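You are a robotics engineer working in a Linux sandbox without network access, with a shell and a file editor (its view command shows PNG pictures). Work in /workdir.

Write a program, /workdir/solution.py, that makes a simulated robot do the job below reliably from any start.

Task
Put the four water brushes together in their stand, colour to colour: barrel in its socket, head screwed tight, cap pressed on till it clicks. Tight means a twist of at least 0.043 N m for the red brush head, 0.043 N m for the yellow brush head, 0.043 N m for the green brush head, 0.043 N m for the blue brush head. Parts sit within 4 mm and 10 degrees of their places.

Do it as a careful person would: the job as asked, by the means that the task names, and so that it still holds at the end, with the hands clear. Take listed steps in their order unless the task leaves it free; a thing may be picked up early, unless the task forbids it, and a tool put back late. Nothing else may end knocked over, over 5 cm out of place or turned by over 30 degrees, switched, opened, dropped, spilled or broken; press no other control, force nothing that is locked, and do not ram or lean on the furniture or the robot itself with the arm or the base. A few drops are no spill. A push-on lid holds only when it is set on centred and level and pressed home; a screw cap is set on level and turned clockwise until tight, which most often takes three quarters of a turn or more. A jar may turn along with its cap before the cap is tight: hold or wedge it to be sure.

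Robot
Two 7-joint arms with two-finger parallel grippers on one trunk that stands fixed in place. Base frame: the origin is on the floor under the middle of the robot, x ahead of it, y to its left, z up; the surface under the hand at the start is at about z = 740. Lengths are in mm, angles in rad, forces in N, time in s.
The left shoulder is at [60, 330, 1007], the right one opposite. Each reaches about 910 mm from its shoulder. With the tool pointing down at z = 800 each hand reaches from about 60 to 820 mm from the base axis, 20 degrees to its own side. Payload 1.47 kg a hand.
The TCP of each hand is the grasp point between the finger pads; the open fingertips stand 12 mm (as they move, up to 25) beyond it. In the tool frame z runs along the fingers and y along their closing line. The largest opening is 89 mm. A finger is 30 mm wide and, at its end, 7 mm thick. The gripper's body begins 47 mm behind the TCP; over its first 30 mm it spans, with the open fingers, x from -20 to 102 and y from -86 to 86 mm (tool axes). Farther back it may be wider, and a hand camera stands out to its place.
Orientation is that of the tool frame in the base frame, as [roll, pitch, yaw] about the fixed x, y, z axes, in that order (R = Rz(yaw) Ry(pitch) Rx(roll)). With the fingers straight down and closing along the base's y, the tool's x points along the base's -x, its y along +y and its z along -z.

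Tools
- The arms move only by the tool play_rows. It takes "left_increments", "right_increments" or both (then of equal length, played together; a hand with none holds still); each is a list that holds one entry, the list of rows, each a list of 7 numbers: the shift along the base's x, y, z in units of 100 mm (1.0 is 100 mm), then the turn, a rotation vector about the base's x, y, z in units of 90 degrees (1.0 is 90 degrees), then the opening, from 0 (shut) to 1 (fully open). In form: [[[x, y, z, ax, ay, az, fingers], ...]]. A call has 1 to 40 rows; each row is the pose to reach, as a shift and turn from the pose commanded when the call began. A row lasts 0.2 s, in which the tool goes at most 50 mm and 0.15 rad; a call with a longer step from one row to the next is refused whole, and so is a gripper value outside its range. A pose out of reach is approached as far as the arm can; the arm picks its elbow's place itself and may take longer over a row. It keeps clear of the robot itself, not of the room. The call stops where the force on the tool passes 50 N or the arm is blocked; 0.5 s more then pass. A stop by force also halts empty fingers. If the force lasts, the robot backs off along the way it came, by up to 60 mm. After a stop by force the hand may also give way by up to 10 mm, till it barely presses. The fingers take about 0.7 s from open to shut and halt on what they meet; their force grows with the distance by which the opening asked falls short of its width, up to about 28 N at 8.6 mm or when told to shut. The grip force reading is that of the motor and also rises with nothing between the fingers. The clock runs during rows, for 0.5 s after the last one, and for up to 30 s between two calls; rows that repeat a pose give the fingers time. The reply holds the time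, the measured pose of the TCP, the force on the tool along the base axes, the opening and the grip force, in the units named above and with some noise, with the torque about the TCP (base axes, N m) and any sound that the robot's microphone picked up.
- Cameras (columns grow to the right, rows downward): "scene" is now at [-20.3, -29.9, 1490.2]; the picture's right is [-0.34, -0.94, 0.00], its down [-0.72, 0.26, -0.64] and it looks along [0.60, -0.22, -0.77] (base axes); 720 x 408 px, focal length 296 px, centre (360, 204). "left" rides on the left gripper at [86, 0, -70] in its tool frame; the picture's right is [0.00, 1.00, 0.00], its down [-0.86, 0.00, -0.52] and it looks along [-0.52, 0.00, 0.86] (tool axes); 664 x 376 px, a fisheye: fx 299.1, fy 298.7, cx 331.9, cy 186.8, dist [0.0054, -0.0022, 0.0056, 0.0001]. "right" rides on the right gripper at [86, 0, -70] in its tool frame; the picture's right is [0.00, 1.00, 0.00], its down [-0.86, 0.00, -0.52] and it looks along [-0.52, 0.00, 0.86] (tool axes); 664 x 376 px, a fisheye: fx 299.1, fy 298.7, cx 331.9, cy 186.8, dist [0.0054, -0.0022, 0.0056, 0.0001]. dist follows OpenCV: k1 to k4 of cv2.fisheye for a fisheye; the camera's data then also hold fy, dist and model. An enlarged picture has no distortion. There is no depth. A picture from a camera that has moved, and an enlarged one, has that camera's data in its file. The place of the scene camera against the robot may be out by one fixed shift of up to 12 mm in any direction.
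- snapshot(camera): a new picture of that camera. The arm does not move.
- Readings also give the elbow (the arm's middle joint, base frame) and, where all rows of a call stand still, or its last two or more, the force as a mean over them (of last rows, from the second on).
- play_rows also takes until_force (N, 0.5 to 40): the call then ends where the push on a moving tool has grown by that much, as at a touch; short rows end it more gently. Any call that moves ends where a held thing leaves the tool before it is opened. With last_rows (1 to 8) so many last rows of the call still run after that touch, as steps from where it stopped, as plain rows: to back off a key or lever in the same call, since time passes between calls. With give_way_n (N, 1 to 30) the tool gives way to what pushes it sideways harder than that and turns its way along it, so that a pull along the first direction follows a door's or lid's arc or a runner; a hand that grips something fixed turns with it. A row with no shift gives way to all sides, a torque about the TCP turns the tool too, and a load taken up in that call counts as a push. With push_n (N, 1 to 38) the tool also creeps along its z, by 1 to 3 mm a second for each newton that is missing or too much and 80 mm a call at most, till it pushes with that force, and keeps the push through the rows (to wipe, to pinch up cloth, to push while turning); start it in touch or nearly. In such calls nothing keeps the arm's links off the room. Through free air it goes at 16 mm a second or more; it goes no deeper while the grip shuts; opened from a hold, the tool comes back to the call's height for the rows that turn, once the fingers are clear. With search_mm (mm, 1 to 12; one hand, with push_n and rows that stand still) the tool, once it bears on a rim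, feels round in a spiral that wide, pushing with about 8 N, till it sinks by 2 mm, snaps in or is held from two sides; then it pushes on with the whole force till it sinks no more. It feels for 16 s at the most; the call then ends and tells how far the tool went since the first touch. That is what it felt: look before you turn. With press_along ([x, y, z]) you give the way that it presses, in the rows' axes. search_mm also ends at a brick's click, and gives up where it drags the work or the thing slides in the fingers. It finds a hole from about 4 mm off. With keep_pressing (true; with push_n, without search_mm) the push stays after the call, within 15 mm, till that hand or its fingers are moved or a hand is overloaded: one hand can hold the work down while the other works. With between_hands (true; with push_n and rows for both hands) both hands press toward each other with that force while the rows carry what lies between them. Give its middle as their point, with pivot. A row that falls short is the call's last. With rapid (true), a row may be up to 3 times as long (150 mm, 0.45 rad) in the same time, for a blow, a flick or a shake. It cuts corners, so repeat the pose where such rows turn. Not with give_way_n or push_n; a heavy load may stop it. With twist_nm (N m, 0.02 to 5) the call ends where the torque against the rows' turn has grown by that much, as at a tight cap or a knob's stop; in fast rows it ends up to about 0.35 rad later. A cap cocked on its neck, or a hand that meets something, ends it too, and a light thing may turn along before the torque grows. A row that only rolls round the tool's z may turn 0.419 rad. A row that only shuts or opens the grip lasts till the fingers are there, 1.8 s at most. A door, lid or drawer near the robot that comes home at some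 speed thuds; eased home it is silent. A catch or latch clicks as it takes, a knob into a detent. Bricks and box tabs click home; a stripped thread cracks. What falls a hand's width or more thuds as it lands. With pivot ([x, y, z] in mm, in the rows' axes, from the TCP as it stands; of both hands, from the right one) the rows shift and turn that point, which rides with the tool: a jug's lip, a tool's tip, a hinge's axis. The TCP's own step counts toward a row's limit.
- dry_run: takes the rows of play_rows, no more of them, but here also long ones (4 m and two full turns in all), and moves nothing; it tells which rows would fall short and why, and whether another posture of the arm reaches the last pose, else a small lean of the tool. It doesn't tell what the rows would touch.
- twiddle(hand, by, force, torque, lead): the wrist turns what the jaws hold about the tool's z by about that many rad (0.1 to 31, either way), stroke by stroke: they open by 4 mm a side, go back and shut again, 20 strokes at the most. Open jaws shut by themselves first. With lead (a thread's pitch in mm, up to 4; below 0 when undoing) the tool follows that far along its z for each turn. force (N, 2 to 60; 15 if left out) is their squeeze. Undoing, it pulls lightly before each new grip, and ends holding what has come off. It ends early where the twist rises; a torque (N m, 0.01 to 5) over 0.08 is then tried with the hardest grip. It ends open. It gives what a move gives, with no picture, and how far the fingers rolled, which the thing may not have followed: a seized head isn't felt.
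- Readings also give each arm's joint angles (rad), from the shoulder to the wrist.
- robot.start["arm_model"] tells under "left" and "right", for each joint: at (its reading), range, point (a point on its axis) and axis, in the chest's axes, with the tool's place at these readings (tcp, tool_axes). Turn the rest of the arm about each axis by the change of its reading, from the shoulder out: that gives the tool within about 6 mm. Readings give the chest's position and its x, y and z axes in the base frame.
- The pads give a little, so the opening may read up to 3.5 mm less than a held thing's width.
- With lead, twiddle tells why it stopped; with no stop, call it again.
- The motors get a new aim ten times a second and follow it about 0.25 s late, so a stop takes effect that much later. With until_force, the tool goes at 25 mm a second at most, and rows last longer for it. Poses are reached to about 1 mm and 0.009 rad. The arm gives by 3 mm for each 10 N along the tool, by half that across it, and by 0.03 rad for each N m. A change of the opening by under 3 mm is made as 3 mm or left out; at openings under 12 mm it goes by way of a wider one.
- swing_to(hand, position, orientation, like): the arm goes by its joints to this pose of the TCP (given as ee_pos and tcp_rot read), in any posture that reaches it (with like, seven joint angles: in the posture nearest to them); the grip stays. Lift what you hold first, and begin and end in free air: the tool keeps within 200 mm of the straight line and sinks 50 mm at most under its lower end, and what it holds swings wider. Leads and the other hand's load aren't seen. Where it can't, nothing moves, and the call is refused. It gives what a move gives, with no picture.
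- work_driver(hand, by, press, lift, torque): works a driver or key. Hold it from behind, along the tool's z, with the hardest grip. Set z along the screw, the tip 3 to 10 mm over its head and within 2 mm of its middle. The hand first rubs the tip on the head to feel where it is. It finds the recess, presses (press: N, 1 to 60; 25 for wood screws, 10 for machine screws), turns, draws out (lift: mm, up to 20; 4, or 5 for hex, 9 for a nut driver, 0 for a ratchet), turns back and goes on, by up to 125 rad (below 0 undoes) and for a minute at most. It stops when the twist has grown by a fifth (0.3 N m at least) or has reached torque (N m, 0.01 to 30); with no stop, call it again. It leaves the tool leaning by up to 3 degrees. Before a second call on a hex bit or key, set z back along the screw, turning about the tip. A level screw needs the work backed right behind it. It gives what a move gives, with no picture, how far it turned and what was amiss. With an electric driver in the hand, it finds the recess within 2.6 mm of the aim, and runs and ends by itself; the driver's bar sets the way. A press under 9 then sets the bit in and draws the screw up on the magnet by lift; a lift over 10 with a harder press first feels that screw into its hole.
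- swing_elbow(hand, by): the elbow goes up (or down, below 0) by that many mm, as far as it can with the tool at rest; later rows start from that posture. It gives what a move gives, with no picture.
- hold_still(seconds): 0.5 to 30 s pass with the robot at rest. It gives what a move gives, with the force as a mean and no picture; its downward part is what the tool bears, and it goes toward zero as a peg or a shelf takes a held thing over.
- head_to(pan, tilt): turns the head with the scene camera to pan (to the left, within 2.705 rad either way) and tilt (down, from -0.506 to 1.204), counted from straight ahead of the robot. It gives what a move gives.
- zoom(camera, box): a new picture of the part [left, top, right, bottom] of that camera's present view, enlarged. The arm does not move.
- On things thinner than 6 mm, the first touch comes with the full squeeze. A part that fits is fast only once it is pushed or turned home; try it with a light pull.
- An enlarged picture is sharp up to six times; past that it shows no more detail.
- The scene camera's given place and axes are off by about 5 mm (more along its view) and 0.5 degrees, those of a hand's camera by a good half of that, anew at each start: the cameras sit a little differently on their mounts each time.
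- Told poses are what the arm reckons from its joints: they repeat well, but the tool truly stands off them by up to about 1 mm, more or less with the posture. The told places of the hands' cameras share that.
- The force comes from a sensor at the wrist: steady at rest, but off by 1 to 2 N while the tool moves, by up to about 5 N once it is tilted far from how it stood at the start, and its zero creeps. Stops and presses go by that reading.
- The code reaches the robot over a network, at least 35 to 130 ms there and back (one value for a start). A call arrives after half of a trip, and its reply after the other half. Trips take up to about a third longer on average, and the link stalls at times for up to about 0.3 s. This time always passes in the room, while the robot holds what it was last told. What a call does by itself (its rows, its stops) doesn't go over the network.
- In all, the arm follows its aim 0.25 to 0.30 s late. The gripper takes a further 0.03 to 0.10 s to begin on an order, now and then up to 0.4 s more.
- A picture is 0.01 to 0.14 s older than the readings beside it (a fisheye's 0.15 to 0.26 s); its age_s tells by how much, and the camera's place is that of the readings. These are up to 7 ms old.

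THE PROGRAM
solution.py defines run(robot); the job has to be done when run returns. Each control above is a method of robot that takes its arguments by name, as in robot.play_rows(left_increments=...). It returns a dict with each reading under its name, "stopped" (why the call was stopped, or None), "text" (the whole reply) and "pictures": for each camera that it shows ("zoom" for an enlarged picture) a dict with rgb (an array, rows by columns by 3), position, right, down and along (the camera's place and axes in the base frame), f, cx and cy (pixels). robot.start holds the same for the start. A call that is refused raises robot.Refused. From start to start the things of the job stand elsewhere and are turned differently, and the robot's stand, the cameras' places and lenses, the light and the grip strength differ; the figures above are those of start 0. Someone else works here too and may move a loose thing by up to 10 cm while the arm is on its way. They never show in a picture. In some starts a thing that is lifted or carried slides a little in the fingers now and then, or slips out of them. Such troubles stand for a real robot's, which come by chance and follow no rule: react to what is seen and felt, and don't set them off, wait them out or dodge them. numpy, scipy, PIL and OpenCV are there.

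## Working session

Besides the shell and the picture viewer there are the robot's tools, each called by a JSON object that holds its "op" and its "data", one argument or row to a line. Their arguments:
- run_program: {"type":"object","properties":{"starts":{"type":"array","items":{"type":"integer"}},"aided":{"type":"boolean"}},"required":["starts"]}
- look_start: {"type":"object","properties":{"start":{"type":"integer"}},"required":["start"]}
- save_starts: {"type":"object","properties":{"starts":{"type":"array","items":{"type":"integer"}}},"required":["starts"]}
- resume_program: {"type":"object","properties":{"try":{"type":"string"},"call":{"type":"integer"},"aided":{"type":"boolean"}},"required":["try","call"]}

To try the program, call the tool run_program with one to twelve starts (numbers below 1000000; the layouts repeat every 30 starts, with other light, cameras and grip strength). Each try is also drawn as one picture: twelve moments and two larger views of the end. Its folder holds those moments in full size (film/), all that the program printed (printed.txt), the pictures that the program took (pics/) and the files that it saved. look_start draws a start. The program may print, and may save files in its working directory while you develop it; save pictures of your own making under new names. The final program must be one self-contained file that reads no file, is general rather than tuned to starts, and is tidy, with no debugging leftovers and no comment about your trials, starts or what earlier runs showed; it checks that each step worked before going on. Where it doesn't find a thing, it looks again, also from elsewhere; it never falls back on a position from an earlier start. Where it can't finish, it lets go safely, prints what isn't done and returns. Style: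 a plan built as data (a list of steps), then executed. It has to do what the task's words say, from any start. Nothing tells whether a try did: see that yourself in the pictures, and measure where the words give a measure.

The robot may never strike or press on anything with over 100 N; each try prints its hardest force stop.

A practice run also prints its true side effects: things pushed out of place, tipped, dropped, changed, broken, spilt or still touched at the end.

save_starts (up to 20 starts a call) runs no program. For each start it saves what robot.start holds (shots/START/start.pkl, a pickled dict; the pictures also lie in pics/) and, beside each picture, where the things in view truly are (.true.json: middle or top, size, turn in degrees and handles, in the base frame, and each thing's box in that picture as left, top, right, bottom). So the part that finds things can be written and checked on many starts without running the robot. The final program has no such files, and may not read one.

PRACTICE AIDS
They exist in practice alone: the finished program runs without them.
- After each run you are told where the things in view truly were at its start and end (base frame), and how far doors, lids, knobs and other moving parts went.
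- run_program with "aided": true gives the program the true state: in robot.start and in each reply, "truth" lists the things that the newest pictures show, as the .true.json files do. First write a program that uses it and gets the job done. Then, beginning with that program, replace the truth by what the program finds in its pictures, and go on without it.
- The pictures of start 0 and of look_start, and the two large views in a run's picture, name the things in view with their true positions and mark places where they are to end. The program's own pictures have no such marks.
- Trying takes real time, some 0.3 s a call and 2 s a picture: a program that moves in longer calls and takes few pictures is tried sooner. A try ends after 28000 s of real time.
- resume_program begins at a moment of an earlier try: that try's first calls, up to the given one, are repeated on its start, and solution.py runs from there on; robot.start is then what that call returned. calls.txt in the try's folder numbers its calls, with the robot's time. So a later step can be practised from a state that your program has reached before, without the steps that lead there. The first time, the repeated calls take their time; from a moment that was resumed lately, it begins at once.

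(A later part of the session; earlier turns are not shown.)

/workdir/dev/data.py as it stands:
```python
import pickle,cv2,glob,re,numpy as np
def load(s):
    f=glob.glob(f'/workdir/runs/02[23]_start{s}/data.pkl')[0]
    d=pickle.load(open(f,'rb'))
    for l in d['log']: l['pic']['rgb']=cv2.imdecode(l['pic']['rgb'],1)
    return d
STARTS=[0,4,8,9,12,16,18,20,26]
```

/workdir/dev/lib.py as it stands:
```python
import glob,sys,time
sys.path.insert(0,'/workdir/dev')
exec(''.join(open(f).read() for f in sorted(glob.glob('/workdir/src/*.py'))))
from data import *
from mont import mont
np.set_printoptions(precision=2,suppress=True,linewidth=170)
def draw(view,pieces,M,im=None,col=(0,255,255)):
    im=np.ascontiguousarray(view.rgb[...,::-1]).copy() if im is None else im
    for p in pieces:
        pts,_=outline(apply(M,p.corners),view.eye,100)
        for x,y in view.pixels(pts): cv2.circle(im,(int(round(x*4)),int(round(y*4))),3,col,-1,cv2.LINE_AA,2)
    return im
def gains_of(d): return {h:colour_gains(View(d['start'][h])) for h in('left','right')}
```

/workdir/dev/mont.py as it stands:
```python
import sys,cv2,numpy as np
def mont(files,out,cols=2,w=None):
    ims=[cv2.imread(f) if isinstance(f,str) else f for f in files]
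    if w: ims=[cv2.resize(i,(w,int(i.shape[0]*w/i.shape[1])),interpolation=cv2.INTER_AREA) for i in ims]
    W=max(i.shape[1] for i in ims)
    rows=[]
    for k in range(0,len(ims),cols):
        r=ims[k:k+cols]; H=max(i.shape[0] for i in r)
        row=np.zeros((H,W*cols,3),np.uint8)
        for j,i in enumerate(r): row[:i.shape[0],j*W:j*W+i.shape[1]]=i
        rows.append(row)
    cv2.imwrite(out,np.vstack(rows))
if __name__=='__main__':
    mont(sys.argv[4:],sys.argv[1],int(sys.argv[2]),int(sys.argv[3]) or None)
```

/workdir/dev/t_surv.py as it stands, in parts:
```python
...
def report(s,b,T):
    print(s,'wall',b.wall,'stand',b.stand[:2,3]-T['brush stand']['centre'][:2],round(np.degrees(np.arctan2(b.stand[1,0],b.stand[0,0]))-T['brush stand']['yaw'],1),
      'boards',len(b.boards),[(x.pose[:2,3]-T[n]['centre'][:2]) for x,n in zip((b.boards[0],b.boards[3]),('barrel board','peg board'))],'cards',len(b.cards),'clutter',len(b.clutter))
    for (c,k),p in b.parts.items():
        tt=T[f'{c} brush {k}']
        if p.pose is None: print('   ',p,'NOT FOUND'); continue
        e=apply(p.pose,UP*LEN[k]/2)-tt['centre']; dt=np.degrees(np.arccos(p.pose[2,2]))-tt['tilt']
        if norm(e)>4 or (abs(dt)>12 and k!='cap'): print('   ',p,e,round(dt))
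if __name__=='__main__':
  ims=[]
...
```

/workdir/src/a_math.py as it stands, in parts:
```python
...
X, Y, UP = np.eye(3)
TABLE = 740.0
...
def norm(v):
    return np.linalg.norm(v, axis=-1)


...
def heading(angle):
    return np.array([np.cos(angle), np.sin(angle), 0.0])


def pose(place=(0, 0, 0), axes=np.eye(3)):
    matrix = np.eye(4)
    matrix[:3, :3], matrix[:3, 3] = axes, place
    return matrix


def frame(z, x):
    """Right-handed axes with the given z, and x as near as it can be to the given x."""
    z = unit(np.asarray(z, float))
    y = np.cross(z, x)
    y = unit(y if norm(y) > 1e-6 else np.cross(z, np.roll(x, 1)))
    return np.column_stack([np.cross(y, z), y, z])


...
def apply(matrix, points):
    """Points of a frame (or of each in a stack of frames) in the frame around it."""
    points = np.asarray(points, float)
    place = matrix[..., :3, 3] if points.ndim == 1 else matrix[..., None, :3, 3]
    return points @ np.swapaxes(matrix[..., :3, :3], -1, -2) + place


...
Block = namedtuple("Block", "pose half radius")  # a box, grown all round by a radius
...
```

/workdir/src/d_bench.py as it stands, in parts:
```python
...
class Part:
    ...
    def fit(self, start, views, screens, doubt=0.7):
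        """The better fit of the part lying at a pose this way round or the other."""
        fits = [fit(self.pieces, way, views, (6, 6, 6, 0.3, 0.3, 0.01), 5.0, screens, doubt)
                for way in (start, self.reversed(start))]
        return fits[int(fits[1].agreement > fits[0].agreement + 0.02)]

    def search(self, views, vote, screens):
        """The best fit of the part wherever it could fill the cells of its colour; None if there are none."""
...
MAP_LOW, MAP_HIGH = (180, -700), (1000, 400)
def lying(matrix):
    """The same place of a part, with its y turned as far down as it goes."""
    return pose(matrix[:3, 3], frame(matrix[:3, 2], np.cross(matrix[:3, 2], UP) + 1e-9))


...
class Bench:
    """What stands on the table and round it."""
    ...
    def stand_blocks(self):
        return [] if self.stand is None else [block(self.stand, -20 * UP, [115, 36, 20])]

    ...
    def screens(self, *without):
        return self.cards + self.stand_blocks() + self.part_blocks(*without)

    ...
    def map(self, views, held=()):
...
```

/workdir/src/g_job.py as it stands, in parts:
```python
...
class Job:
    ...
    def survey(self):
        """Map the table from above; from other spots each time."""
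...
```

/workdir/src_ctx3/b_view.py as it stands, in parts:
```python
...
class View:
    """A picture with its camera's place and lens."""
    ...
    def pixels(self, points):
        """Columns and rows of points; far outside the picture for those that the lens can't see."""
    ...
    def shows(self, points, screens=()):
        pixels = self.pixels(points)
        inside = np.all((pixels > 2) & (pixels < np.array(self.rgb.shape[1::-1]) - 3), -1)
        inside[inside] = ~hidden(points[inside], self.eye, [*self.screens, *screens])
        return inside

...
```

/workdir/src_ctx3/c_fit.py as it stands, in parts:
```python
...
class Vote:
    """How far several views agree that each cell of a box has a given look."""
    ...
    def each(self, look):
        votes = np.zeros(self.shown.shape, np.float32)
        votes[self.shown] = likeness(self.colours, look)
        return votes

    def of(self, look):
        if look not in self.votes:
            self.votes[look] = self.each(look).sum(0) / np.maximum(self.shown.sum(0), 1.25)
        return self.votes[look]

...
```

{"op": "run_program", "data": {
  "starts": [0,1,2,3,4,5,6,7,8,9,10,11],
  "aided": true
}}

```text
start 0: the program ran to its end; ended at 24 s after 20 calls; force stops 0; side effects: none; picture: runs/025_start0/film.png
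truly, at the start (base frame, mm): brush stand middle [492.0, -121.0, 760.0], turned -99.0 degrees; red brush barrel middle [547.0, -413.0, 764.0], turned -90.0 degrees; yellow brush barrel middle [547.0, -310.0, 764.0], turned -90.0 degrees; green brush barrel middle [547.0, -465.0, 764.0], turned -90.0 degrees; blue brush barrel middle [547.0, -361.0, 764.0], turned -90.0 degrees; red brush head middle [625.0, -221.0, 748.0], turned -123.0 degrees; red brush cap middle [746.0, -410.0, 747.0], turned -62.0 degrees; yellow brush head middle [600.0, -109.0, 746.0], turned 69.0 degrees; yellow brush cap middle [635.0, -485.0, 748.0], turned -19.0 degrees; green brush head middle [719.0, -94.0, 754.0], turned 15.0 degrees; green brush cap middle [705.0, -178.0, 756.0], turned 131.0 degrees; blue brush head middle [417.0, -426.0, 748.0], turned 97.0 degrees; blue brush cap middle [750.0, -255.0, 748.0], turned -14.0 degrees; barrel board middle [545.0, -387.0, 748.0], turned -90.0 degrees; stamp frame middle [555.0, 223.0, 774.0], turned -90.0 degrees
truly, at the end (base frame, mm): brush stand middle [492.0, -121.0, 760.0], turned -99.0 degrees; red brush barrel middle [547.0, -413.0, 764.0], turned -90.0 degrees; yellow brush barrel middle [547.0, -310.0, 764.0], turned -90.0 degrees; green brush barrel middle [547.0, -465.0, 764.0], turned -90.0 degrees; blue brush barrel middle [547.0, -361.0, 764.0], turned -90.0 degrees; red brush head middle [625.0, -221.0, 748.0], turned -123.0 degrees; red brush cap middle [746.0, -410.0, 747.0], turned -62.0 degrees; yellow brush head middle [600.0, -109.0, 746.0], turned 69.0 degrees; yellow brush cap middle [635.0, -485.0, 748.0], turned -19.0 degrees; green brush head middle [719.0, -94.0, 754.0], turned 15.0 degrees; green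 brush cap middle [705.0, -178.0, 756.0], turned 131.0 degrees; blue brush head middle [417.0, -426.0, 748.0], turned 97.0 degrees; blue brush cap middle [750.0, -255.0, 748.0], turned -14.0 degrees; barrel board middle [545.0, -387.0, 748.0], turned -90.0 degrees; peg board middle [685.0, -248.0, 749.0], turned -90.0 degrees; red letter peg middle [507.0, 503.0, 762.0], turned -90.0 degrees
6 [([1.8, -1.8, 3.6], np.True_), ([1.0, -1.0, 2.5], np.True_)]

start 1: the program ran to its end; ended at 25 s after 21 calls; force stops 0; side effects: none; picture: runs/025_start1/film.png
truly, at the start (base frame, mm): brush stand middle [477.0, -134.0, 760.0], turned -1.0 degrees; red brush barrel middle [547.0, -413.0, 764.0], turned -90.0 degrees; yellow brush barrel middle [547.0, -309.0, 764.0], turned -90.0 degrees; green brush barrel middle [547.0, -465.0, 764.0], turned -90.0 degrees; blue brush barrel middle [547.0, -361.0, 764.0], turned -90.0 degrees; red brush head middle [555.0, -237.0, 748.0], turned -116.0 degrees; red brush cap middle [562.0, -521.0, 748.0], turned -173.0 degrees; yellow brush head middle [720.0, -349.0, 755.0], turned -3.0 degrees; yellow brush cap middle [678.0, -202.0, 756.0], turned -55.0 degrees; green brush head middle [678.0, 22.0, 748.0], turned -41.0 degrees; green brush cap middle [623.0, -213.0, 752.0], turned -173.0 degrees; blue brush head middle [424.0, -244.0, 748.0], turned 92.0 degrees; blue brush cap middle [441.0, -372.0, 748.0], turned -162.0 degrees; stamp frame middle [555.0, 223.0, 774.0], turned -90.0 degrees; barrel board middle [545.0, -387.0, 748.0], turned -90.0 degrees; thumb nut middle [680.0, 202.0, 756.0], turned 90.0 degrees
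truly, at the end (base frame, mm): brush stand middle [477.0, -134.0, 760.0], turned -1.0 degrees; red brush barrel middle [547.0, -413.0, 764.0], turned -90.0 degrees; yellow brush barrel middle [547.0, -309.0, 764.0], turned -90.0 degrees; green brush barrel middle [547.0, -465.0, 764.0], turned -90.0 degrees; blue brush barrel middle [547.0, -361.0, 764.0], turned -90.0 degrees; red brush head middle [555.0, -237.0, 748.0], turned -116.0 degrees; red brush cap middle [562.0, -521.0, 748.0], turned -173.0 degrees; yellow brush head middle [720.0, -349.0, 755.0], turned -3.0 degrees; yellow brush cap middle [678.0, -202.0, 756.0], turned -55.0 degrees; green brush head middle [678.0, 22.0, 748.0], turned -41.0 degrees; green brush cap middle [623.0, -213.0, 752.0], turned -173.0 degrees; blue brush head middle [424.0, -244.0, 748.0], turned 92.0 degrees; blue brush cap middle [441.0, -372.0, 748.0], turned -162.0 degrees; barrel board middle [545.0, -387.0, 748.0], turned -90.0 degrees; peg board middle [682.0, -290.0, 749.0], turned -84.0 degrees; red letter peg middle [507.0, 503.0, 762.0], turned -90.0 degrees
6 [([-2.0, -0.4, -5.2], np.True_), ([-2.1, -0.2, -5.9], np.True_)]

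start 2: the program ran to its end; ended at 24 s after 21 calls; force stops 0; side effects: none; picture: runs/025_start2/film.png
truly, at the start (base frame, mm): brush stand middle [441.0, -99.0, 760.0], turned -24.0 degrees; red brush barrel middle [477.0, -350.0, 764.0], turned -101.0 degrees; yellow brush barrel middle [496.0, -247.0, 764.0], turned -101.0 degrees; green brush barrel middle [467.0, -401.0, 764.0], turned -101.0 degrees; blue brush barrel middle [487.0, -298.0, 764.0], turned -101.0 degrees; red brush head middle [686.0, -62.0, 746.0], turned -63.0 degrees; red brush cap middle [680.0, -158.0, 756.0], turned -50.0 degrees; yellow brush head middle [632.0, -261.0, 746.0], turned -118.0 degrees; yellow brush cap middle [496.0, -547.0, 748.0], turned -104.0 degrees; green brush head middle [613.0, -149.0, 748.0], turned -108.0 degrees; green brush cap middle [757.0, -468.0, 752.0], turned 47.0 degrees; blue brush head middle [633.0, 52.0, 748.0], turned 34.0 degrees; blue brush cap middle [765.0, -398.0, 747.0], turned -180.0 degrees; barrel board middle [480.0, -324.0, 748.0], turned -101.0 degrees; stamp frame middle [555.0, 223.0, 774.0], turned -90.0 degrees; thumb nut middle [680.0, 202.0, 756.0], turned 90.0 degrees
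truly, at the end (base frame, mm): brush stand middle [441.0, -99.0, 760.0], turned -24.0 degrees; red brush barrel middle [477.0, -350.0, 764.0], turned -101.0 degrees; yellow brush barrel middle [496.0, -247.0, 764.0], turned -101.0 degrees; green brush barrel middle [467.0, -401.0, 764.0], turned -101.0 degrees; blue brush barrel middle [487.0, -298.0, 764.0], turned -101.0 degrees; red brush head middle [686.0, -62.0, 746.0], turned -63.0 degrees; red brush cap middle [680.0, -158.0, 756.0], turned -50.0 degrees; yellow brush head middle [632.0, -261.0, 746.0], turned -118.0 degrees; yellow brush cap middle [496.0, -547.0, 748.0], turned -104.0 degrees; green brush head middle [613.0, -149.0, 748.0], turned -108.0 degrees; green brush cap middle [757.0, -468.0, 752.0], turned 47.0 degrees; blue brush head middle [633.0, 52.0, 748.0], turned 34.0 degrees; blue brush cap middle [765.0, -398.0, 747.0], turned -180.0 degrees; barrel board middle [480.0, -324.0, 748.0], turned -101.0 degrees; peg board middle [703.0, -285.0, 749.0], turned -88.0 degrees; red letter peg middle [507.0, 503.0, 762.0], turned -90.0 degrees
6 [([-1.5, 1.0, 0.8], np.True_), ([1.1, 0.1, -0.6], np.True_)]

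start 3: the program ran to its end; ended at 26 s after 21 calls; force stops 0; side effects: none; picture: runs/025_start3/film.png
truly, at the start (base frame, mm): brush stand middle [544.0, -25.0, 760.0], turned 10.0 degrees; red brush barrel middle [597.0, -413.0, 764.0], turned -90.0 degrees; yellow brush barrel middle [597.0, -309.0, 764.0], turned -90.0 degrees; green brush barrel middle [597.0, -465.0, 764.0], turned -90.0 degrees; blue brush barrel middle [597.0, -361.0, 764.0], turned -90.0 degrees; red brush head middle [475.0, -128.0, 748.0], turned 124.0 degrees; red brush cap middle [561.0, -547.0, 748.0], turned 31.0 degrees; yellow brush head middle [540.0, -191.0, 746.0], turned -153.0 degrees; yellow brush cap middle [657.0, -208.0, 747.0], turned -88.0 degrees; green brush head middle [736.0, 24.0, 748.0], turned -63.0 degrees; green brush cap middle [798.0, -289.0, 748.0], turned 155.0 degrees; blue brush head middle [719.0, -507.0, 748.0], turned -124.0 degrees; blue brush cap middle [683.0, -273.0, 747.0], turned 162.0 degrees; barrel board middle [595.0, -387.0, 748.0], turned -90.0 degrees; stamp frame middle [605.0, 223.0, 774.0], turned -90.0 degrees
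truly, at the end (base frame, mm): brush stand middle [544.0, -25.0, 760.0], turned 10.0 degrees; red brush barrel middle [597.0, -413.0, 764.0], turned -90.0 degrees; yellow brush barrel middle [597.0, -309.0, 764.0], turned -90.0 degrees; green brush barrel middle [597.0, -465.0, 764.0], turned -90.0 degrees; blue brush barrel middle [597.0, -361.0, 764.0], turned -90.0 degrees; red brush head middle [475.0, -128.0, 748.0], turned 124.0 degrees; red brush cap middle [561.0, -547.0, 748.0], turned 31.0 degrees; yellow brush head middle [540.0, -191.0, 746.0], turned -153.0 degrees; yellow brush cap middle [657.0, -208.0, 747.0], turned -88.0 degrees; green brush head middle [736.0, 24.0, 748.0], turned -63.0 degrees; green brush cap middle [798.0, -289.0, 748.0], turned 155.0 degrees; blue brush head middle [719.0, -507.0, 748.0], turned -124.0 degrees; blue brush cap middle [683.0, -273.0, 747.0], turned 162.0 degrees; barrel board middle [595.0, -387.0, 748.0], turned -90.0 degrees; peg board middle [735.0, -247.0, 749.0], turned -90.0 degrees
6 [([-0.9, -4.3, 0.4], np.True_), ([-1.6, -1.9, 11.7], np.True_)]

start 4: the program ran to its end; ended at 25 s after 20 calls; force stops 0; side effects: none; picture: runs/025_start4/film.png
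truly, at the start (base frame, mm): brush stand middle [555.0, -167.0, 760.0], turned -90.0 degrees; red brush barrel middle [421.0, -479.0, 764.0], turned -121.0 degrees; yellow brush barrel middle [475.0, -390.0, 764.0], turned -121.0 degrees; green brush barrel middle [395.0, -524.0, 764.0], turned -121.0 degrees; blue brush barrel middle [448.0, -435.0, 764.0], turned -121.0 degrees; red brush head middle [483.0, -154.0, 748.0], turned 149.0 degrees; red brush cap middle [438.0, -254.0, 747.0], turned -115.0 degrees; yellow brush head middle [641.0, -404.0, 751.0], turned -78.0 degrees; yellow brush cap middle [621.0, -54.0, 748.0], turned 66.0 degrees; green brush head middle [678.0, -203.0, 755.0], turned 123.0 degrees; green brush cap middle [622.0, -262.0, 748.0], turned 43.0 degrees; blue brush head middle [470.0, -284.0, 748.0], turned -84.0 degrees; blue brush cap middle [753.0, -119.0, 748.0], turned 86.0 degrees; barrel board middle [434.0, -456.0, 748.0], turned -121.0 degrees; peg board middle [685.0, -297.0, 749.0], turned -90.0 degrees; stamp frame middle [555.0, 173.0, 774.0], turned -90.0 degrees
truly, at the end (base frame, mm): brush stand middle [555.0, -167.0, 760.0], turned -90.0 degrees; red brush barrel middle [421.0, -479.0, 764.0], turned -121.0 degrees; yellow brush barrel middle [475.0, -390.0, 764.0], turned -121.0 degrees; green brush barrel middle [395.0, -524.0, 764.0], turned -121.0 degrees; blue brush barrel middle [448.0, -435.0, 764.0], turned -121.0 degrees; red brush head middle [483.0, -154.0, 748.0], turned 149.0 degrees; red brush cap middle [438.0, -254.0, 747.0], turned -115.0 degrees; yellow brush head middle [641.0, -404.0, 751.0], turned -78.0 degrees; yellow brush cap middle [621.0, -54.0, 748.0], turned 66.0 degrees;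 green brush head middle [678.0, -203.0, 755.0], turned 123.0 degrees; green brush cap middle [622.0, -262.0, 748.0], turned 43.0 degrees; blue brush head middle [470.0, -284.0, 748.0], turned -84.0 degrees; blue brush cap middle [753.0, -119.0, 748.0], turned 86.0 degrees; barrel board middle [434.0, -456.0, 748.0], turned -121.0 degrees; peg board middle [685.0, -297.0, 749.0], turned -90.0 degrees; red letter peg middle [507.0, 453.0, 762.0], turned -90.0 degrees
6 [([-0.9, 1.5, 4.7], np.True_), ([2.3, 0.1, 4.6], np.True_)]

start 5: the program ran to its end; ended at 22 s after 20 calls; force stops 0; side effects: none; picture: runs/025_start5/film.png
truly, at the start (base frame, mm): brush stand middle [471.0, -31.0, 760.0], turned 124.0 degrees; red brush barrel middle [558.0, -345.0, 764.0], turned -89.0 degrees; yellow brush barrel middle [557.0, -241.0, 764.0], turned -89.0 degrees; green brush barrel middle [559.0, -397.0, 764.0], turned -89.0 degrees; blue brush barrel middle [557.0, -293.0, 764.0], turned -89.0 degrees; red brush head middle [729.0, 41.0, 748.0], turned 176.0 degrees; red brush cap middle [503.0, -463.0, 747.0], turned -168.0 degrees; yellow brush head middle [603.0, -140.0, 748.0], turned -56.0 degrees; yellow brush cap middle [666.0, -442.0, 748.0], turned -67.0 degrees; green brush head middle [707.0, -224.0, 758.0], turned -17.0 degrees; green brush cap middle [579.0, -503.0, 747.0], turned 24.0 degrees; blue brush head middle [420.0, -226.0, 748.0], turned -130.0 degrees; blue brush cap middle [695.0, -391.0, 756.0], turned -97.0 degrees; barrel board middle [556.0, -319.0, 748.0], turned -89.0 degrees; peg board middle [685.0, -198.0, 749.0], turned -90.0 degrees; stamp frame middle [555.0, 273.0, 774.0], turned -90.0 degrees
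truly, at the end (base frame, mm): brush stand middle [471.0, -31.0, 760.0], turned 124.0 degrees; red brush barrel middle [558.0, -345.0, 764.0], turned -89.0 degrees; yellow brush barrel middle [557.0, -241.0, 764.0], turned -89.0 degrees; green brush barrel middle [559.0, -397.0, 764.0], turned -89.0 degrees; blue brush barrel middle [557.0, -293.0, 764.0], turned -89.0 degrees; red brush head middle [729.0, 41.0, 748.0], turned 176.0 degrees; red brush cap middle [503.0, -463.0, 747.0], turned -168.0 degrees; yellow brush head middle [603.0, -140.0, 748.0], turned -56.0 degrees; yellow brush cap middle [666.0, -442.0, 748.0], turned -67.0 degrees; green brush head middle [707.0, -224.0, 758.0], turned -17.0 degrees; green brush cap middle [579.0, -503.0, 747.0], turned 24.0 degrees; blue brush head middle [420.0, -226.0, 748.0], turned -130.0 degrees; blue brush cap middle [695.0, -391.0, 756.0], turned -97.0 degrees; barrel board middle [556.0, -319.0, 748.0], turned -89.0 degrees; peg board middle [685.0, -198.0, 749.0], turned -90.0 degrees; stamp frame middle [555.0, 273.0, 774.0], turned -90.0 degrees
6 [([-1.7, -0.3, 2.7], np.True_), ([-1.3, 1.6, 2.4], np.True_)]

start 6: the program ran to its end; ended at 31 s after 22 calls; force stops 0; side effects: none; picture: runs/025_start6/film.png
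truly, at the start (base frame, mm): brush stand middle [489.0, -58.0, 760.0], turned -144.0 degrees; red brush barrel middle [556.0, -441.0, 764.0], turned -87.0 degrees; yellow brush barrel middle [550.0, -337.0, 764.0], turned -87.0 degrees; green brush barrel middle [559.0, -493.0, 764.0], turned -87.0 degrees; blue brush barrel middle [553.0, -389.0, 764.0], turned -87.0 degrees; red brush head middle [797.0, -58.0, 748.0], turned 170.0 degrees; red brush cap middle [636.0, -128.0, 748.0], turned -179.0 degrees; yellow brush head middle [646.0, -69.0, 746.0], turned 133.0 degrees; yellow brush cap middle [514.0, -196.0, 747.0], turned -54.0 degrees; green brush head middle [630.0, -243.0, 748.0], turned 62.0 degrees; green brush cap middle [793.0, -234.0, 748.0], turned -75.0 degrees; blue brush head middle [664.0, -9.0, 748.0], turned -123.0 degrees; blue brush cap middle [552.0, -209.0, 748.0], turned -177.0 degrees; stamp frame middle [605.0, 223.0, 774.0], turned -90.0 degrees; barrel board middle [553.0, -415.0, 748.0], turned -87.0 degrees; thumb nut middle [730.0, 203.0, 756.0], turned 90.0 degrees
truly, at the end (base frame, mm): brush stand middle [489.0, -58.0, 760.0], turned -144.0 degrees; red brush barrel middle [556.0, -441.0, 764.0], turned -87.0 degrees; yellow brush barrel middle [550.0, -337.0, 764.0], turned -87.0 degrees; green brush barrel middle [559.0, -493.0, 764.0], turned -87.0 degrees; blue brush barrel middle [553.0, -389.0, 764.0], turned -87.0 degrees; red brush head middle [797.0, -58.0, 748.0], turned 170.0 degrees; red brush cap middle [636.0, -128.0, 748.0], turned -179.0 degrees; yellow brush head middle [646.0, -69.0, 746.0], turned 133.0 degrees; yellow brush cap middle [514.0, -196.0, 747.0], turned -54.0 degrees; green brush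 head middle [630.0, -243.0, 748.0], turned 62.0 degrees; green brush cap middle [793.0, -234.0, 748.0], turned -75.0 degrees; blue brush head middle [664.0, -9.0, 748.0], turned -123.0 degrees; blue brush cap middle [552.0, -209.0, 748.0], turned -177.0 degrees; barrel board middle [553.0, -415.0, 748.0], turned -87.0 degrees; peg board middle [735.0, -247.0, 749.0], turned -90.0 degrees
6 [([-1.4, -4.0, 2.1], np.True_), ([3.5, 4.8, -1.3], np.True_)]

start 7: the program ran to its end; ended at 23 s after 19 calls; force stops 0; side effects: none; picture: runs/025_start7/film.png
truly, at the start (base frame, mm): brush stand middle [456.0, -63.0, 760.0], turned -157.0 degrees; red brush barrel middle [547.0, -363.0, 764.0], turned -90.0 degrees; yellow brush barrel middle [547.0, -259.0, 764.0], turned -90.0 degrees; green brush barrel middle [547.0, -415.0, 764.0], turned -90.0 degrees; blue brush barrel middle [547.0, -311.0, 764.0], turned -90.0 degrees; red brush head middle [750.0, -317.0, 748.0], turned -12.0 degrees; red brush cap middle [766.0, -140.0, 747.0], turned 27.0 degrees; yellow brush head middle [593.0, -198.0, 746.0], turned -93.0 degrees; yellow brush cap middle [642.0, -434.0, 748.0], turned -4.0 degrees; green brush head middle [662.0, 32.0, 748.0], turned -79.0 degrees; green brush cap middle [451.0, -351.0, 747.0], turned -71.0 degrees; blue brush head middle [653.0, -345.0, 755.0], turned -27.0 degrees; blue brush cap middle [452.0, -190.0, 748.0], turned 27.0 degrees; barrel board middle [545.0, -337.0, 748.0], turned -90.0 degrees; stamp frame middle [555.0, 273.0, 774.0], turned -90.0 degrees; thumb nut middle [680.0, 252.0, 756.0], turned 90.0 degrees
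truly, at the end (base frame, mm): brush stand middle [456.0, -63.0, 760.0], turned -157.0 degrees; red brush barrel middle [547.0, -363.0, 764.0], turned -90.0 degrees; yellow brush barrel middle [547.0, -259.0, 764.0], turned -90.0 degrees; green brush barrel middle [547.0, -415.0, 764.0], turned -90.0 degrees; blue brush barrel middle [547.0, -311.0, 764.0], turned -90.0 degrees; red brush head middle [750.0, -317.0, 748.0], turned -12.0 degrees; red brush cap middle [766.0, -140.0, 747.0], turned 27.0 degrees; yellow brush head middle [593.0, -198.0, 746.0], turned -93.0 degrees; yellow brush cap middle [642.0, -434.0, 748.0], turned -4.0 degrees; green brush head middle [662.0, 32.0, 748.0], turned -79.0 degrees; green brush cap middle [451.0, -351.0, 747.0], turned -71.0 degrees; blue brush head middle [653.0, -345.0, 755.0], turned -27.0 degrees; blue brush cap middle [452.0, -190.0, 748.0], turned 27.0 degrees; barrel board middle [545.0, -337.0, 748.0], turned -90.0 degrees; peg board middle [672.0, -179.0, 749.0], turned -91.0 degrees; stamp frame middle [555.0, 273.0, 774.0], turned -90.0 degrees
6 [([-0.9, -0.5, -1.8], np.True_), ([0.4, -1.1, 3.8], np.True_)]

start 8: the program ran to its end; ended at 25 s after 21 calls; force stops 0; side effects: none; picture: runs/025_start8/film.png
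truly, at the start (base frame, mm): brush stand middle [571.0, -172.0, 760.0], turned 0.0 degrees; red brush barrel middle [647.0, -414.0, 764.0], turned -90.0 degrees; yellow brush barrel middle [647.0, -310.0, 764.0], turned -90.0 degrees; green brush barrel middle [647.0, -466.0, 764.0], turned -90.0 degrees; blue brush barrel middle [647.0, -362.0, 764.0], turned -90.0 degrees; red brush head middle [840.0, -417.0, 748.0], turned 170.0 degrees; red brush cap middle [732.0, -419.0, 752.0], turned 179.0 degrees; yellow brush head middle [552.0, -257.0, 746.0], turned -140.0 degrees; yellow brush cap middle [560.0, -104.0, 748.0], turned 63.0 degrees; green brush head middle [638.0, -91.0, 748.0], turned -110.0 degrees; green brush cap middle [549.0, -336.0, 747.0], turned -158.0 degrees; blue brush head middle [628.0, -1.0, 746.0], turned 65.0 degrees; blue brush cap middle [733.0, -496.0, 748.0], turned -88.0 degrees; stamp frame middle [655.0, 223.0, 774.0], turned -90.0 degrees; thumb nut middle [780.0, 202.0, 756.0], turned 90.0 degrees
truly, at the end (base frame, mm): brush stand middle [571.0, -172.0, 760.0], turned 0.0 degrees; red brush barrel middle [647.0, -414.0, 764.0], turned -90.0 degrees; yellow brush barrel middle [647.0, -310.0, 764.0], turned -90.0 degrees; green brush barrel middle [647.0, -466.0, 764.0], turned -90.0 degrees; blue brush barrel middle [647.0, -362.0, 764.0], turned -90.0 degrees; red brush head middle [840.0, -417.0, 748.0], turned 170.0 degrees; red brush cap middle [732.0, -419.0, 752.0], turned 179.0 degrees; yellow brush head middle [552.0, -257.0, 746.0], turned -140.0 degrees; yellow brush cap middle [560.0, -104.0, 748.0], turned 63.0 degrees; green brush head middle [638.0, -91.0, 748.0], turned -110.0 degrees; green brush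 cap middle [549.0, -336.0, 747.0], turned -158.0 degrees; blue brush head middle [628.0, -1.0, 746.0], turned 65.0 degrees; blue brush cap middle [733.0, -496.0, 748.0], turned -88.0 degrees; barrel board middle [645.0, -388.0, 748.0], turned -90.0 degrees
6 [([0.5, -2.6, 8.6], np.True_), ([-0.9, -0.6, 0.4], np.True_)]

start 9: the program ran to its end; ended at 28 s after 21 calls; force stops 0; side effects: none; picture: runs/025_start9/film.png
truly, at the start (base frame, mm): brush stand middle [546.0, 44.0, 760.0], turned -102.0 degrees; red brush barrel middle [500.0, -331.0, 764.0], turned -79.0 degrees; yellow brush barrel middle [480.0, -229.0, 764.0], turned -79.0 degrees; green brush barrel middle [510.0, -382.0, 764.0], turned -79.0 degrees; blue brush barrel middle [490.0, -280.0, 764.0], turned -79.0 degrees; red brush head middle [652.0, 79.0, 748.0], turned 122.0 degrees; red brush cap middle [755.0, -402.0, 748.0], turned -84.0 degrees; yellow brush head middle [759.0, -184.0, 755.0], turned -171.0 degrees; yellow brush cap middle [695.0, -241.0, 753.0], turned 124.0 degrees; green brush head middle [697.0, -193.0, 752.0], turned -155.0 degrees; green brush cap middle [545.0, -126.0, 747.0], turned -91.0 degrees; blue brush head middle [646.0, 1.0, 748.0], turned 30.0 degrees; blue brush cap middle [507.0, -121.0, 747.0], turned -21.0 degrees; stamp frame middle [605.0, 323.0, 774.0], turned -90.0 degrees; barrel board middle [494.0, -305.0, 748.0], turned -79.0 degrees; thumb nut middle [730.0, 303.0, 756.0], turned 90.0 degrees
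truly, at the end (base frame, mm): brush stand middle [546.0, 44.0, 760.0], turned -102.0 degrees; red brush barrel middle [500.0, -331.0, 764.0], turned -79.0 degrees; yellow brush barrel middle [480.0, -229.0, 764.0], turned -79.0 degrees; green brush barrel middle [510.0, -382.0, 764.0], turned -79.0 degrees; blue brush barrel middle [490.0, -280.0, 764.0], turned -79.0 degrees; red brush head middle [652.0, 79.0, 748.0], turned 122.0 degrees; red brush cap middle [755.0, -402.0, 748.0], turned -84.0 degrees; yellow brush head middle [759.0, -184.0, 755.0], turned -171.0 degrees; yellow brush cap middle [695.0, -241.0, 753.0], turned 124.0 degrees; green brush head middle [697.0, -193.0, 752.0], turned -155.0 degrees; green brush cap middle [545.0, -126.0, 747.0], turned -91.0 degrees; blue brush head middle [646.0, 1.0, 748.0], turned 30.0 degrees; blue brush cap middle [507.0, -121.0, 747.0], turned -21.0 degrees; barrel board middle [494.0, -305.0, 748.0], turned -79.0 degrees; peg board middle [736.0, -156.0, 749.0], turned -86.0 degrees
6 [([-2.2, -0.2, 4.1], np.True_), ([0.3, 1.8, -5.4], np.True_)]

start 10: the program ran to its end; ended at 28 s after 22 calls; force stops 0; side effects: none; picture: runs/025_start10/film.png
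truly, at the start (base frame, mm): brush stand middle [466.0, 0.0, 760.0], turned 4.0 degrees; red brush barrel middle [469.0, -397.0, 764.0], turned -101.0 degrees; yellow brush barrel middle [489.0, -295.0, 764.0], turned -101.0 degrees; green brush barrel middle [459.0, -448.0, 764.0], turned -101.0 degrees; blue brush barrel middle [479.0, -346.0, 764.0], turned -101.0 degrees; red brush head middle [767.0, -214.0, 746.0], turned -160.0 degrees; red brush cap middle [596.0, 66.0, 748.0], turned 122.0 degrees; yellow brush head middle [427.0, -125.0, 748.0], turned 125.0 degrees; yellow brush cap middle [655.0, -232.0, 756.0], turned 69.0 degrees; green brush head middle [524.0, -174.0, 748.0], turned -36.0 degrees; green brush cap middle [584.0, -395.0, 748.0], turned -146.0 degrees; blue brush head middle [670.0, -167.0, 755.0], turned 68.0 degrees; blue brush cap middle [604.0, -139.0, 747.0], turned -80.0 degrees; barrel board middle [473.0, -371.0, 748.0], turned -101.0 degrees; peg board middle [684.0, -179.0, 749.0], turned -91.0 degrees; stamp frame middle [555.0, 273.0, 774.0], turned -90.0 degrees
truly, at the end (base frame, mm): brush stand middle [466.0, 0.0, 760.0], turned 4.0 degrees; red brush barrel middle [469.0, -397.0, 764.0], turned -101.0 degrees; yellow brush barrel middle [489.0, -295.0, 764.0], turned -101.0 degrees; green brush barrel middle [459.0, -448.0, 764.0], turned -101.0 degrees; blue brush barrel middle [479.0, -346.0, 764.0], turned -101.0 degrees; red brush head middle [767.0, -214.0, 746.0], turned -160.0 degrees; red brush cap middle [596.0, 66.0, 748.0], turned 122.0 degrees; yellow brush head middle [427.0, -125.0, 748.0], turned 125.0 degrees; yellow brush cap middle [655.0, -232.0, 756.0], turned 69.0 degrees; green brush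 head middle [524.0, -174.0, 748.0], turned -36.0 degrees; green brush cap middle [584.0, -395.0, 748.0], turned -146.0 degrees; blue brush head middle [670.0, -167.0, 755.0], turned 68.0 degrees; blue brush cap middle [604.0, -139.0, 747.0], turned -80.0 degrees; barrel board middle [473.0, -371.0, 748.0], turned -101.0 degrees; peg board middle [684.0, -179.0, 749.0], turned -91.0 degrees; stamp frame middle [555.0, 273.0, 774.0], turned -90.0 degrees
6 [([-2.0, 3.5, 2.7], np.True_), ([-0.4, 0.6, -3.3], np.True_)]

start 11: the program ran to its end; ended at 26 s after 21 calls; force stops 0; side effects: none; picture: runs/025_start11/film.png
truly, at the start (base frame, mm): brush stand middle [508.0, -21.0, 760.0], turned -128.0 degrees; red brush barrel middle [551.0, -304.0, 764.0], turned -91.0 degrees; yellow brush barrel middle [553.0, -200.0, 764.0], turned -91.0 degrees; green brush barrel middle [551.0, -356.0, 764.0], turned -91.0 degrees; blue brush barrel middle [552.0, -252.0, 764.0], turned -91.0 degrees; red brush head middle [720.0, 154.0, 748.0], turned -9.0 degrees; red brush cap middle [454.0, -257.0, 747.0], turned -180.0 degrees; yellow brush head middle [656.0, -69.0, 755.0], turned 77.0 degrees; yellow brush cap middle [708.0, -276.0, 756.0], turned 89.0 degrees; green brush head middle [745.0, -176.0, 746.0], turned -136.0 degrees; green brush cap middle [695.0, -186.0, 756.0], turned 84.0 degrees; blue brush head middle [745.0, -73.0, 748.0], turned 90.0 degrees; blue brush cap middle [658.0, 88.0, 747.0], turned 129.0 degrees; barrel board middle [550.0, -278.0, 748.0], turned -91.0 degrees; peg board middle [685.0, -147.0, 749.0], turned -90.0 degrees; stamp frame middle [555.0, 323.0, 774.0], turned -90.0 degrees
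truly, at the end (base frame, mm): brush stand middle [508.0, -21.0, 760.0], turned -128.0 degrees; red brush barrel middle [551.0, -304.0, 764.0], turned -91.0 degrees; yellow brush barrel middle [553.0, -200.0, 764.0], turned -91.0 degrees; green brush barrel middle [551.0, -356.0, 764.0], turned -91.0 degrees; blue brush barrel middle [552.0, -252.0, 764.0], turned -91.0 degrees; red brush head middle [720.0, 154.0, 748.0], turned -9.0 degrees; red brush cap middle [454.0, -257.0, 747.0], turned -180.0 degrees; yellow brush head middle [656.0, -69.0, 755.0], turned 77.0 degrees; yellow brush cap middle [708.0, -276.0, 756.0], turned 89.0 degrees; green brush head middle [745.0, -176.0, 746.0], turned -136.0 degrees; green brush cap middle [695.0, -186.0, 756.0], turned 84.0 degrees; blue brush head middle [745.0, -73.0, 748.0], turned 90.0 degrees; blue brush cap middle [658.0, 88.0, 747.0], turned 129.0 degrees; barrel board middle [550.0, -278.0, 748.0], turned -91.0 degrees; peg board middle [685.0, -147.0, 749.0], turned -90.0 degrees; stamp frame middle [555.0, 323.0, 774.0], turned -90.0 degrees
6 [([-1.2, -2.1, 4.4], np.True_), ([-0.5, -0.5, -2.6], np.True_)]
```

```bash
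cd /workdir/dev; cat > t_map.py <<'E'
from lib import *
import pickle,os
LEN=dict(barrel=103,head=49,cap=44)
def sload(s):
    d=pickle.load(open(sorted(glob.glob(f'/workdir/runs/*_start{s}/survey.pkl'))[-1],'rb')); V=[]
    for x in d['views']:
        v=View.__new__(View); v.__dict__.update(x); v.rgb=cv2.imdecode(v.rgb,1); v.screens=[Block(*b) for b in v.screens]; V.append(v)
    return d,V
def pack(b):
    return dict(wall=b.wall,stand=b.stand,bare=b.bare,**{k:[tuple(x) for x in getattr(b,k)] for k in('boards','cards','clutter')},parts={k:p.pose for k,p in b.parts.items()})
def unpack(d):
    b=Bench(d['wall']); b.unseen=[]; b.stand=d['stand']; b.bare=d['bare']
    for k in('boards','cards','clutter'): setattr(b,k,[Block(*x) for x in d[k]])
    for k,p in d['parts'].items(): b.parts[k].pose=p
    return b
def report(s,b,T):
    out=[s,'wall',b.wall,'stand',b.stand[:2,3]-T['brush stand']['centre'][:2],round((np.degrees(np.arctan2(b.stand[1,0],b.stand[0,0]))-T['brush stand']['yaw']+180)%360-180,1),'boards',len(b.boards),'cards',len(b.cards),'clutter',len(b.clutter)]
    for (c,k),p in b.parts.items():
        tt=T[f'{c} brush {k}']
        if p.pose is None: out+=['|',p,'NOT FOUND']; continue
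        e=apply(p.pose,UP*LEN[k]/2)-tt['centre']; dt=np.degrees(np.arccos(p.pose[2,2]))-tt['tilt']
        if norm(e)>4 or (abs(dt)>15 and k!='cap'): out+=['|',p,e,round(dt)]
    print(*out,flush=True)
def one(s):
    d,V=sload(s); b=Bench(d['wall']); b.map(V); report(s,b,d['truth'])
    pickle.dump((pack(b),d['truth'],d['start']),open(f'/workdir/dev/bench{s}.pkl','wb'))
if __name__=='__main__':
    from multiprocessing import Pool
    cv2.setNumThreads(1)
    Pool(2).map(one,[int(a) for a in sys.argv[1:]],1)
E
export OMP_NUM_THREADS=1 OPENBLAS_NUM_THREADS=1; time python3 t_map.py 0 1 2 3 4 5 6 7 8 9 10 11
```

```text
0 wall -592.0 stand [-0.06 -0.38] -0.0 boards 12 cards 2 clutter 5
1 wall -590.0 stand [0.57 0.12] -0.0 boards 12 cards 2 clutter 4
3 wall -590.0 stand [-0.21 -0.01] -0.1 boards 12 cards 2 clutter 5
2 wall -590.0 stand [ 0.71 -0.2 ] -0.6 boards 12 cards 2 clutter 5
5 wall -538.0 stand [1.58 1.24] 0.5 boards 12 cards 2 clutter 4 | blue head [2.85 1.72 2.28] -7
4 wall -638.0 stand [0.45 0.41] 0.1 boards 12 cards 2 clutter 5
7 wall -540.0 stand [-1.62  0.79] 0.2 boards 12 cards 2 clutter 3 | red barrel [-4.44 -0.39  0.17] -1 | yellow barrel [-3.96 -0.77  0.13] 0 | green barrel [-4.7  -1.07  0.25] -1
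6 wall -590.0 stand [0.35 0.8 ] 0.4 boards 12 cards 2 clutter 4
8 wall -590.0 stand [-0.16 -0.62] 0.0 boards 12 cards 2 clutter 4
9 wall -490.0 stand [-1.68  1.  ] 0.6 boards 12 cards 2 clutter 4
11 wall -492.0 stand [ 0.21 -0.75] -0.3 boards 12 cards 2 clutter 5 | red head NOT FOUND
10 wall -540.0 stand [-0.05 -0.9 ] 0.6 boards 12 cards 2 clutter 4
real	1m1.608s
user	1m59.637s
sys	0m2.264s
```

```bash
cd /workdir/dev; export OMP_NUM_THREADS=1; cat > t1.py <<'E'
from t_map import *
d,V=sload(11); b=unpack(pickle.load(open('bench11.pkl','rb'))[0])
c=np.array([720,154,748.]); ims=[]
for v in V[:4]:
    x,y=v.pixels(c[None])[0]; print(x,y,v.shows(c[None]))
    if x>0:
        im=cv2.copyMakeBorder(v.rgb[...,::-1],60,60,60,60,0)[int(y):int(y)+120,int(x):int(x)+120]; ims.append(cv2.resize(im,(300,300)))
mont(ims,'/workdir/pics/m1.png',4)
p=b.parts['red','head']
vote = Vote(V, [*MAP_LOW, TABLE + 4], [*MAP_HIGH, TABLE + 56], 4.0, b.stand_blocks())
m=norm(vote.cells-c)<10; print(vote.of('red')[m].max(), vote.each('red')[:,m].max(1), vote.shown[:,m].mean(1))
f=p.search(V,vote,b.screens()); print(f and (f.pose[:3,3],f.agreement,f.seen))
E
python3 t1.py
```

```text
248.34693867153936 -9.516707351997553 [False]Traceback (most recent call last):
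  File "/workdir/dev/t1.py", line 7, in <module>
    im=cv2.copyMakeBorder(v.rgb[...,::-1],60,60,60,60,0)[int(y):int(y)+120,int(x):int(x)+120]; ims.append(cv2.resize(im,(300,300)))
                                                                                                          ~~~~~~~~~~^^^^^^^^^^^^^^
cv2.error: OpenCV(4.12.0) /io/opencv/modules/imgproc/src/resize.cpp:4208: error: (-215:Assertion failed) !ssize.empty() in function 'resize'
```

View /workdir/pics/m1.png

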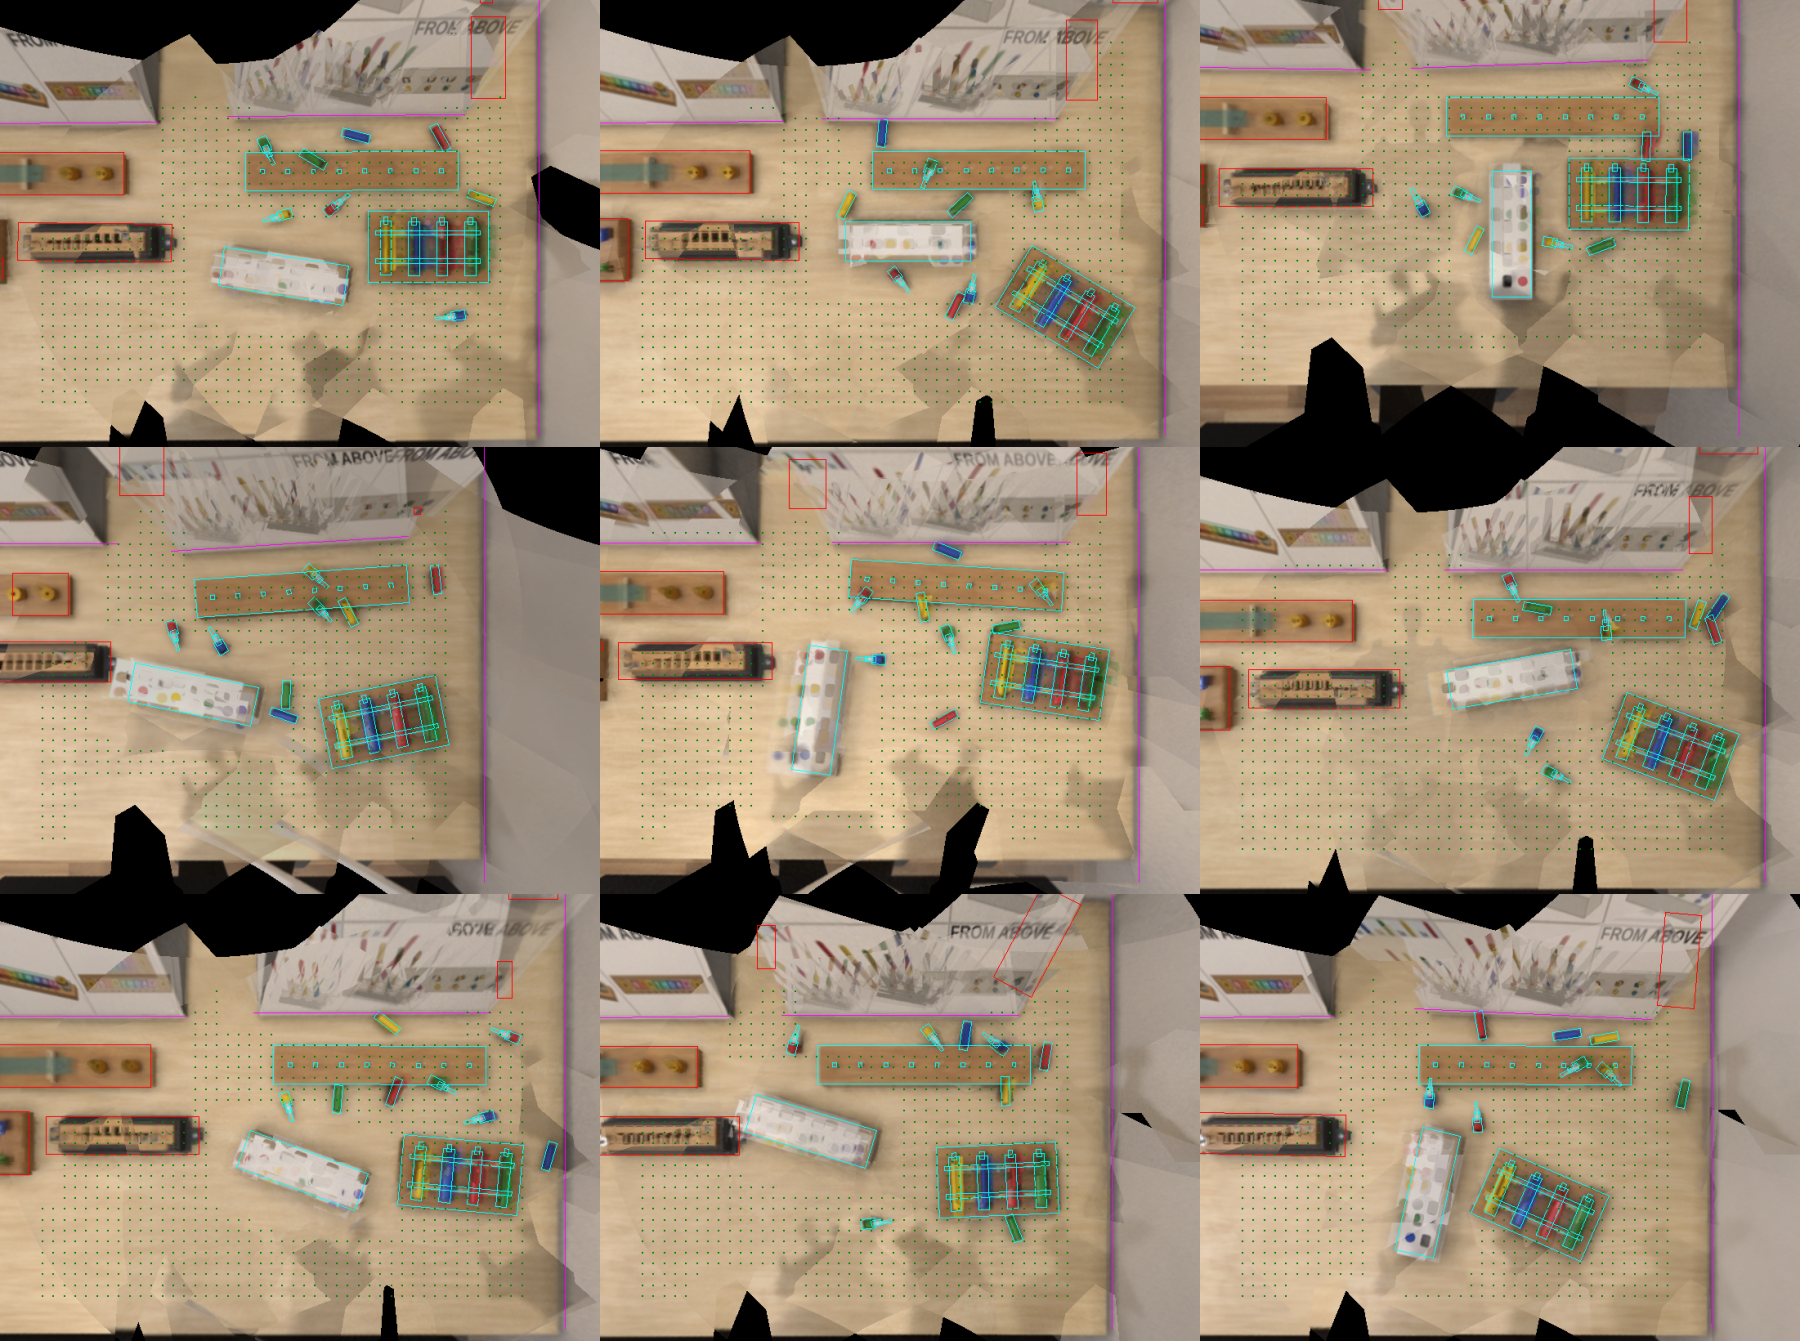

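```bash
cd /workdir/dev; export OMP_NUM_THREADS=1; sed -i 's/if x>0:/if x>0 and y>0:/; s/V\[:4\]/V/' t1.py; python3 t1.py
```

```text
248.34693867153936 -9.516707351997553 [False]
234.91257670321198 162.05286073444924 [ True]
61.02204502436564 149.3772389093958 [ True]
96.14297831417656 167.05759846671913 [ True]
68.87080183011511 319.041521580823 [False]
20.538380070773314 197.61123022107685 [ True]
1.0 [0. 1. 1. 1. 0. 1.] [0. 1. 1. 1. 0. 1.]
(array([708.07, 142.75, 744.3 ]), np.float64(0.3371452764851128), np.float64(0.5388127853881278))
```

```bash
cd /workdir/dev; export OMP_NUM_THREADS=1; cat >> t1.py <<'E'
print([v.eye for v in V])
import itertools
half=p.length/2
M=lying(pose(c,frame(heading(np.radians(-9+90)),UP)))
for a in range(0,360,45):
    M=lying(pose(c,frame(heading(np.radians(a)),UP)))@pose(-UP*24)
    g=p.fit(M,V,b.screens()); print(a,g.pose[:3,3],g.pose[:3,2],round(g.agreement,2),round(g.seen,2))
E
python3 t1.py | tail -9
```

```text
[array([ 451.51,   41.69, 1086.51]), array([ 691.8 ,   41.68, 1086.3 ]), array([ 450.98, -189.45, 1091.52]), array([ 691.01, -189.44, 1091.33]), array([ 690.37, -356.16, 1091.93]), array([ 450.26, -356.16, 1091.83])]
0 [693.55 153.29 747.54] [ 1.   -0.01  0.01] 0.06 0.57
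45 [711.65 131.5  744.92] [ 0.43  0.9  -0.03] 0.66 0.46
90 [712.13 131.44 745.15] [ 0.39  0.92 -0.07] 0.64 0.46
135 [713.01 147.36 742.03] [ 0.75 -0.66  0.04] 0.24 0.53
180 [743.99 153.18 748.67] [-1.   -0.05 -0.  ] 0.07 0.5
225 [740.73 171.82 747.98] [-0.69 -0.72  0.02] 0.14 0.44
270 [721.59 179.69 749.29] [ 0.02 -1.    0.08] 0.16 0.44
315 [700.5  172.03 748.33] [ 0.68 -0.74  0.03] 0.06 0.55
```

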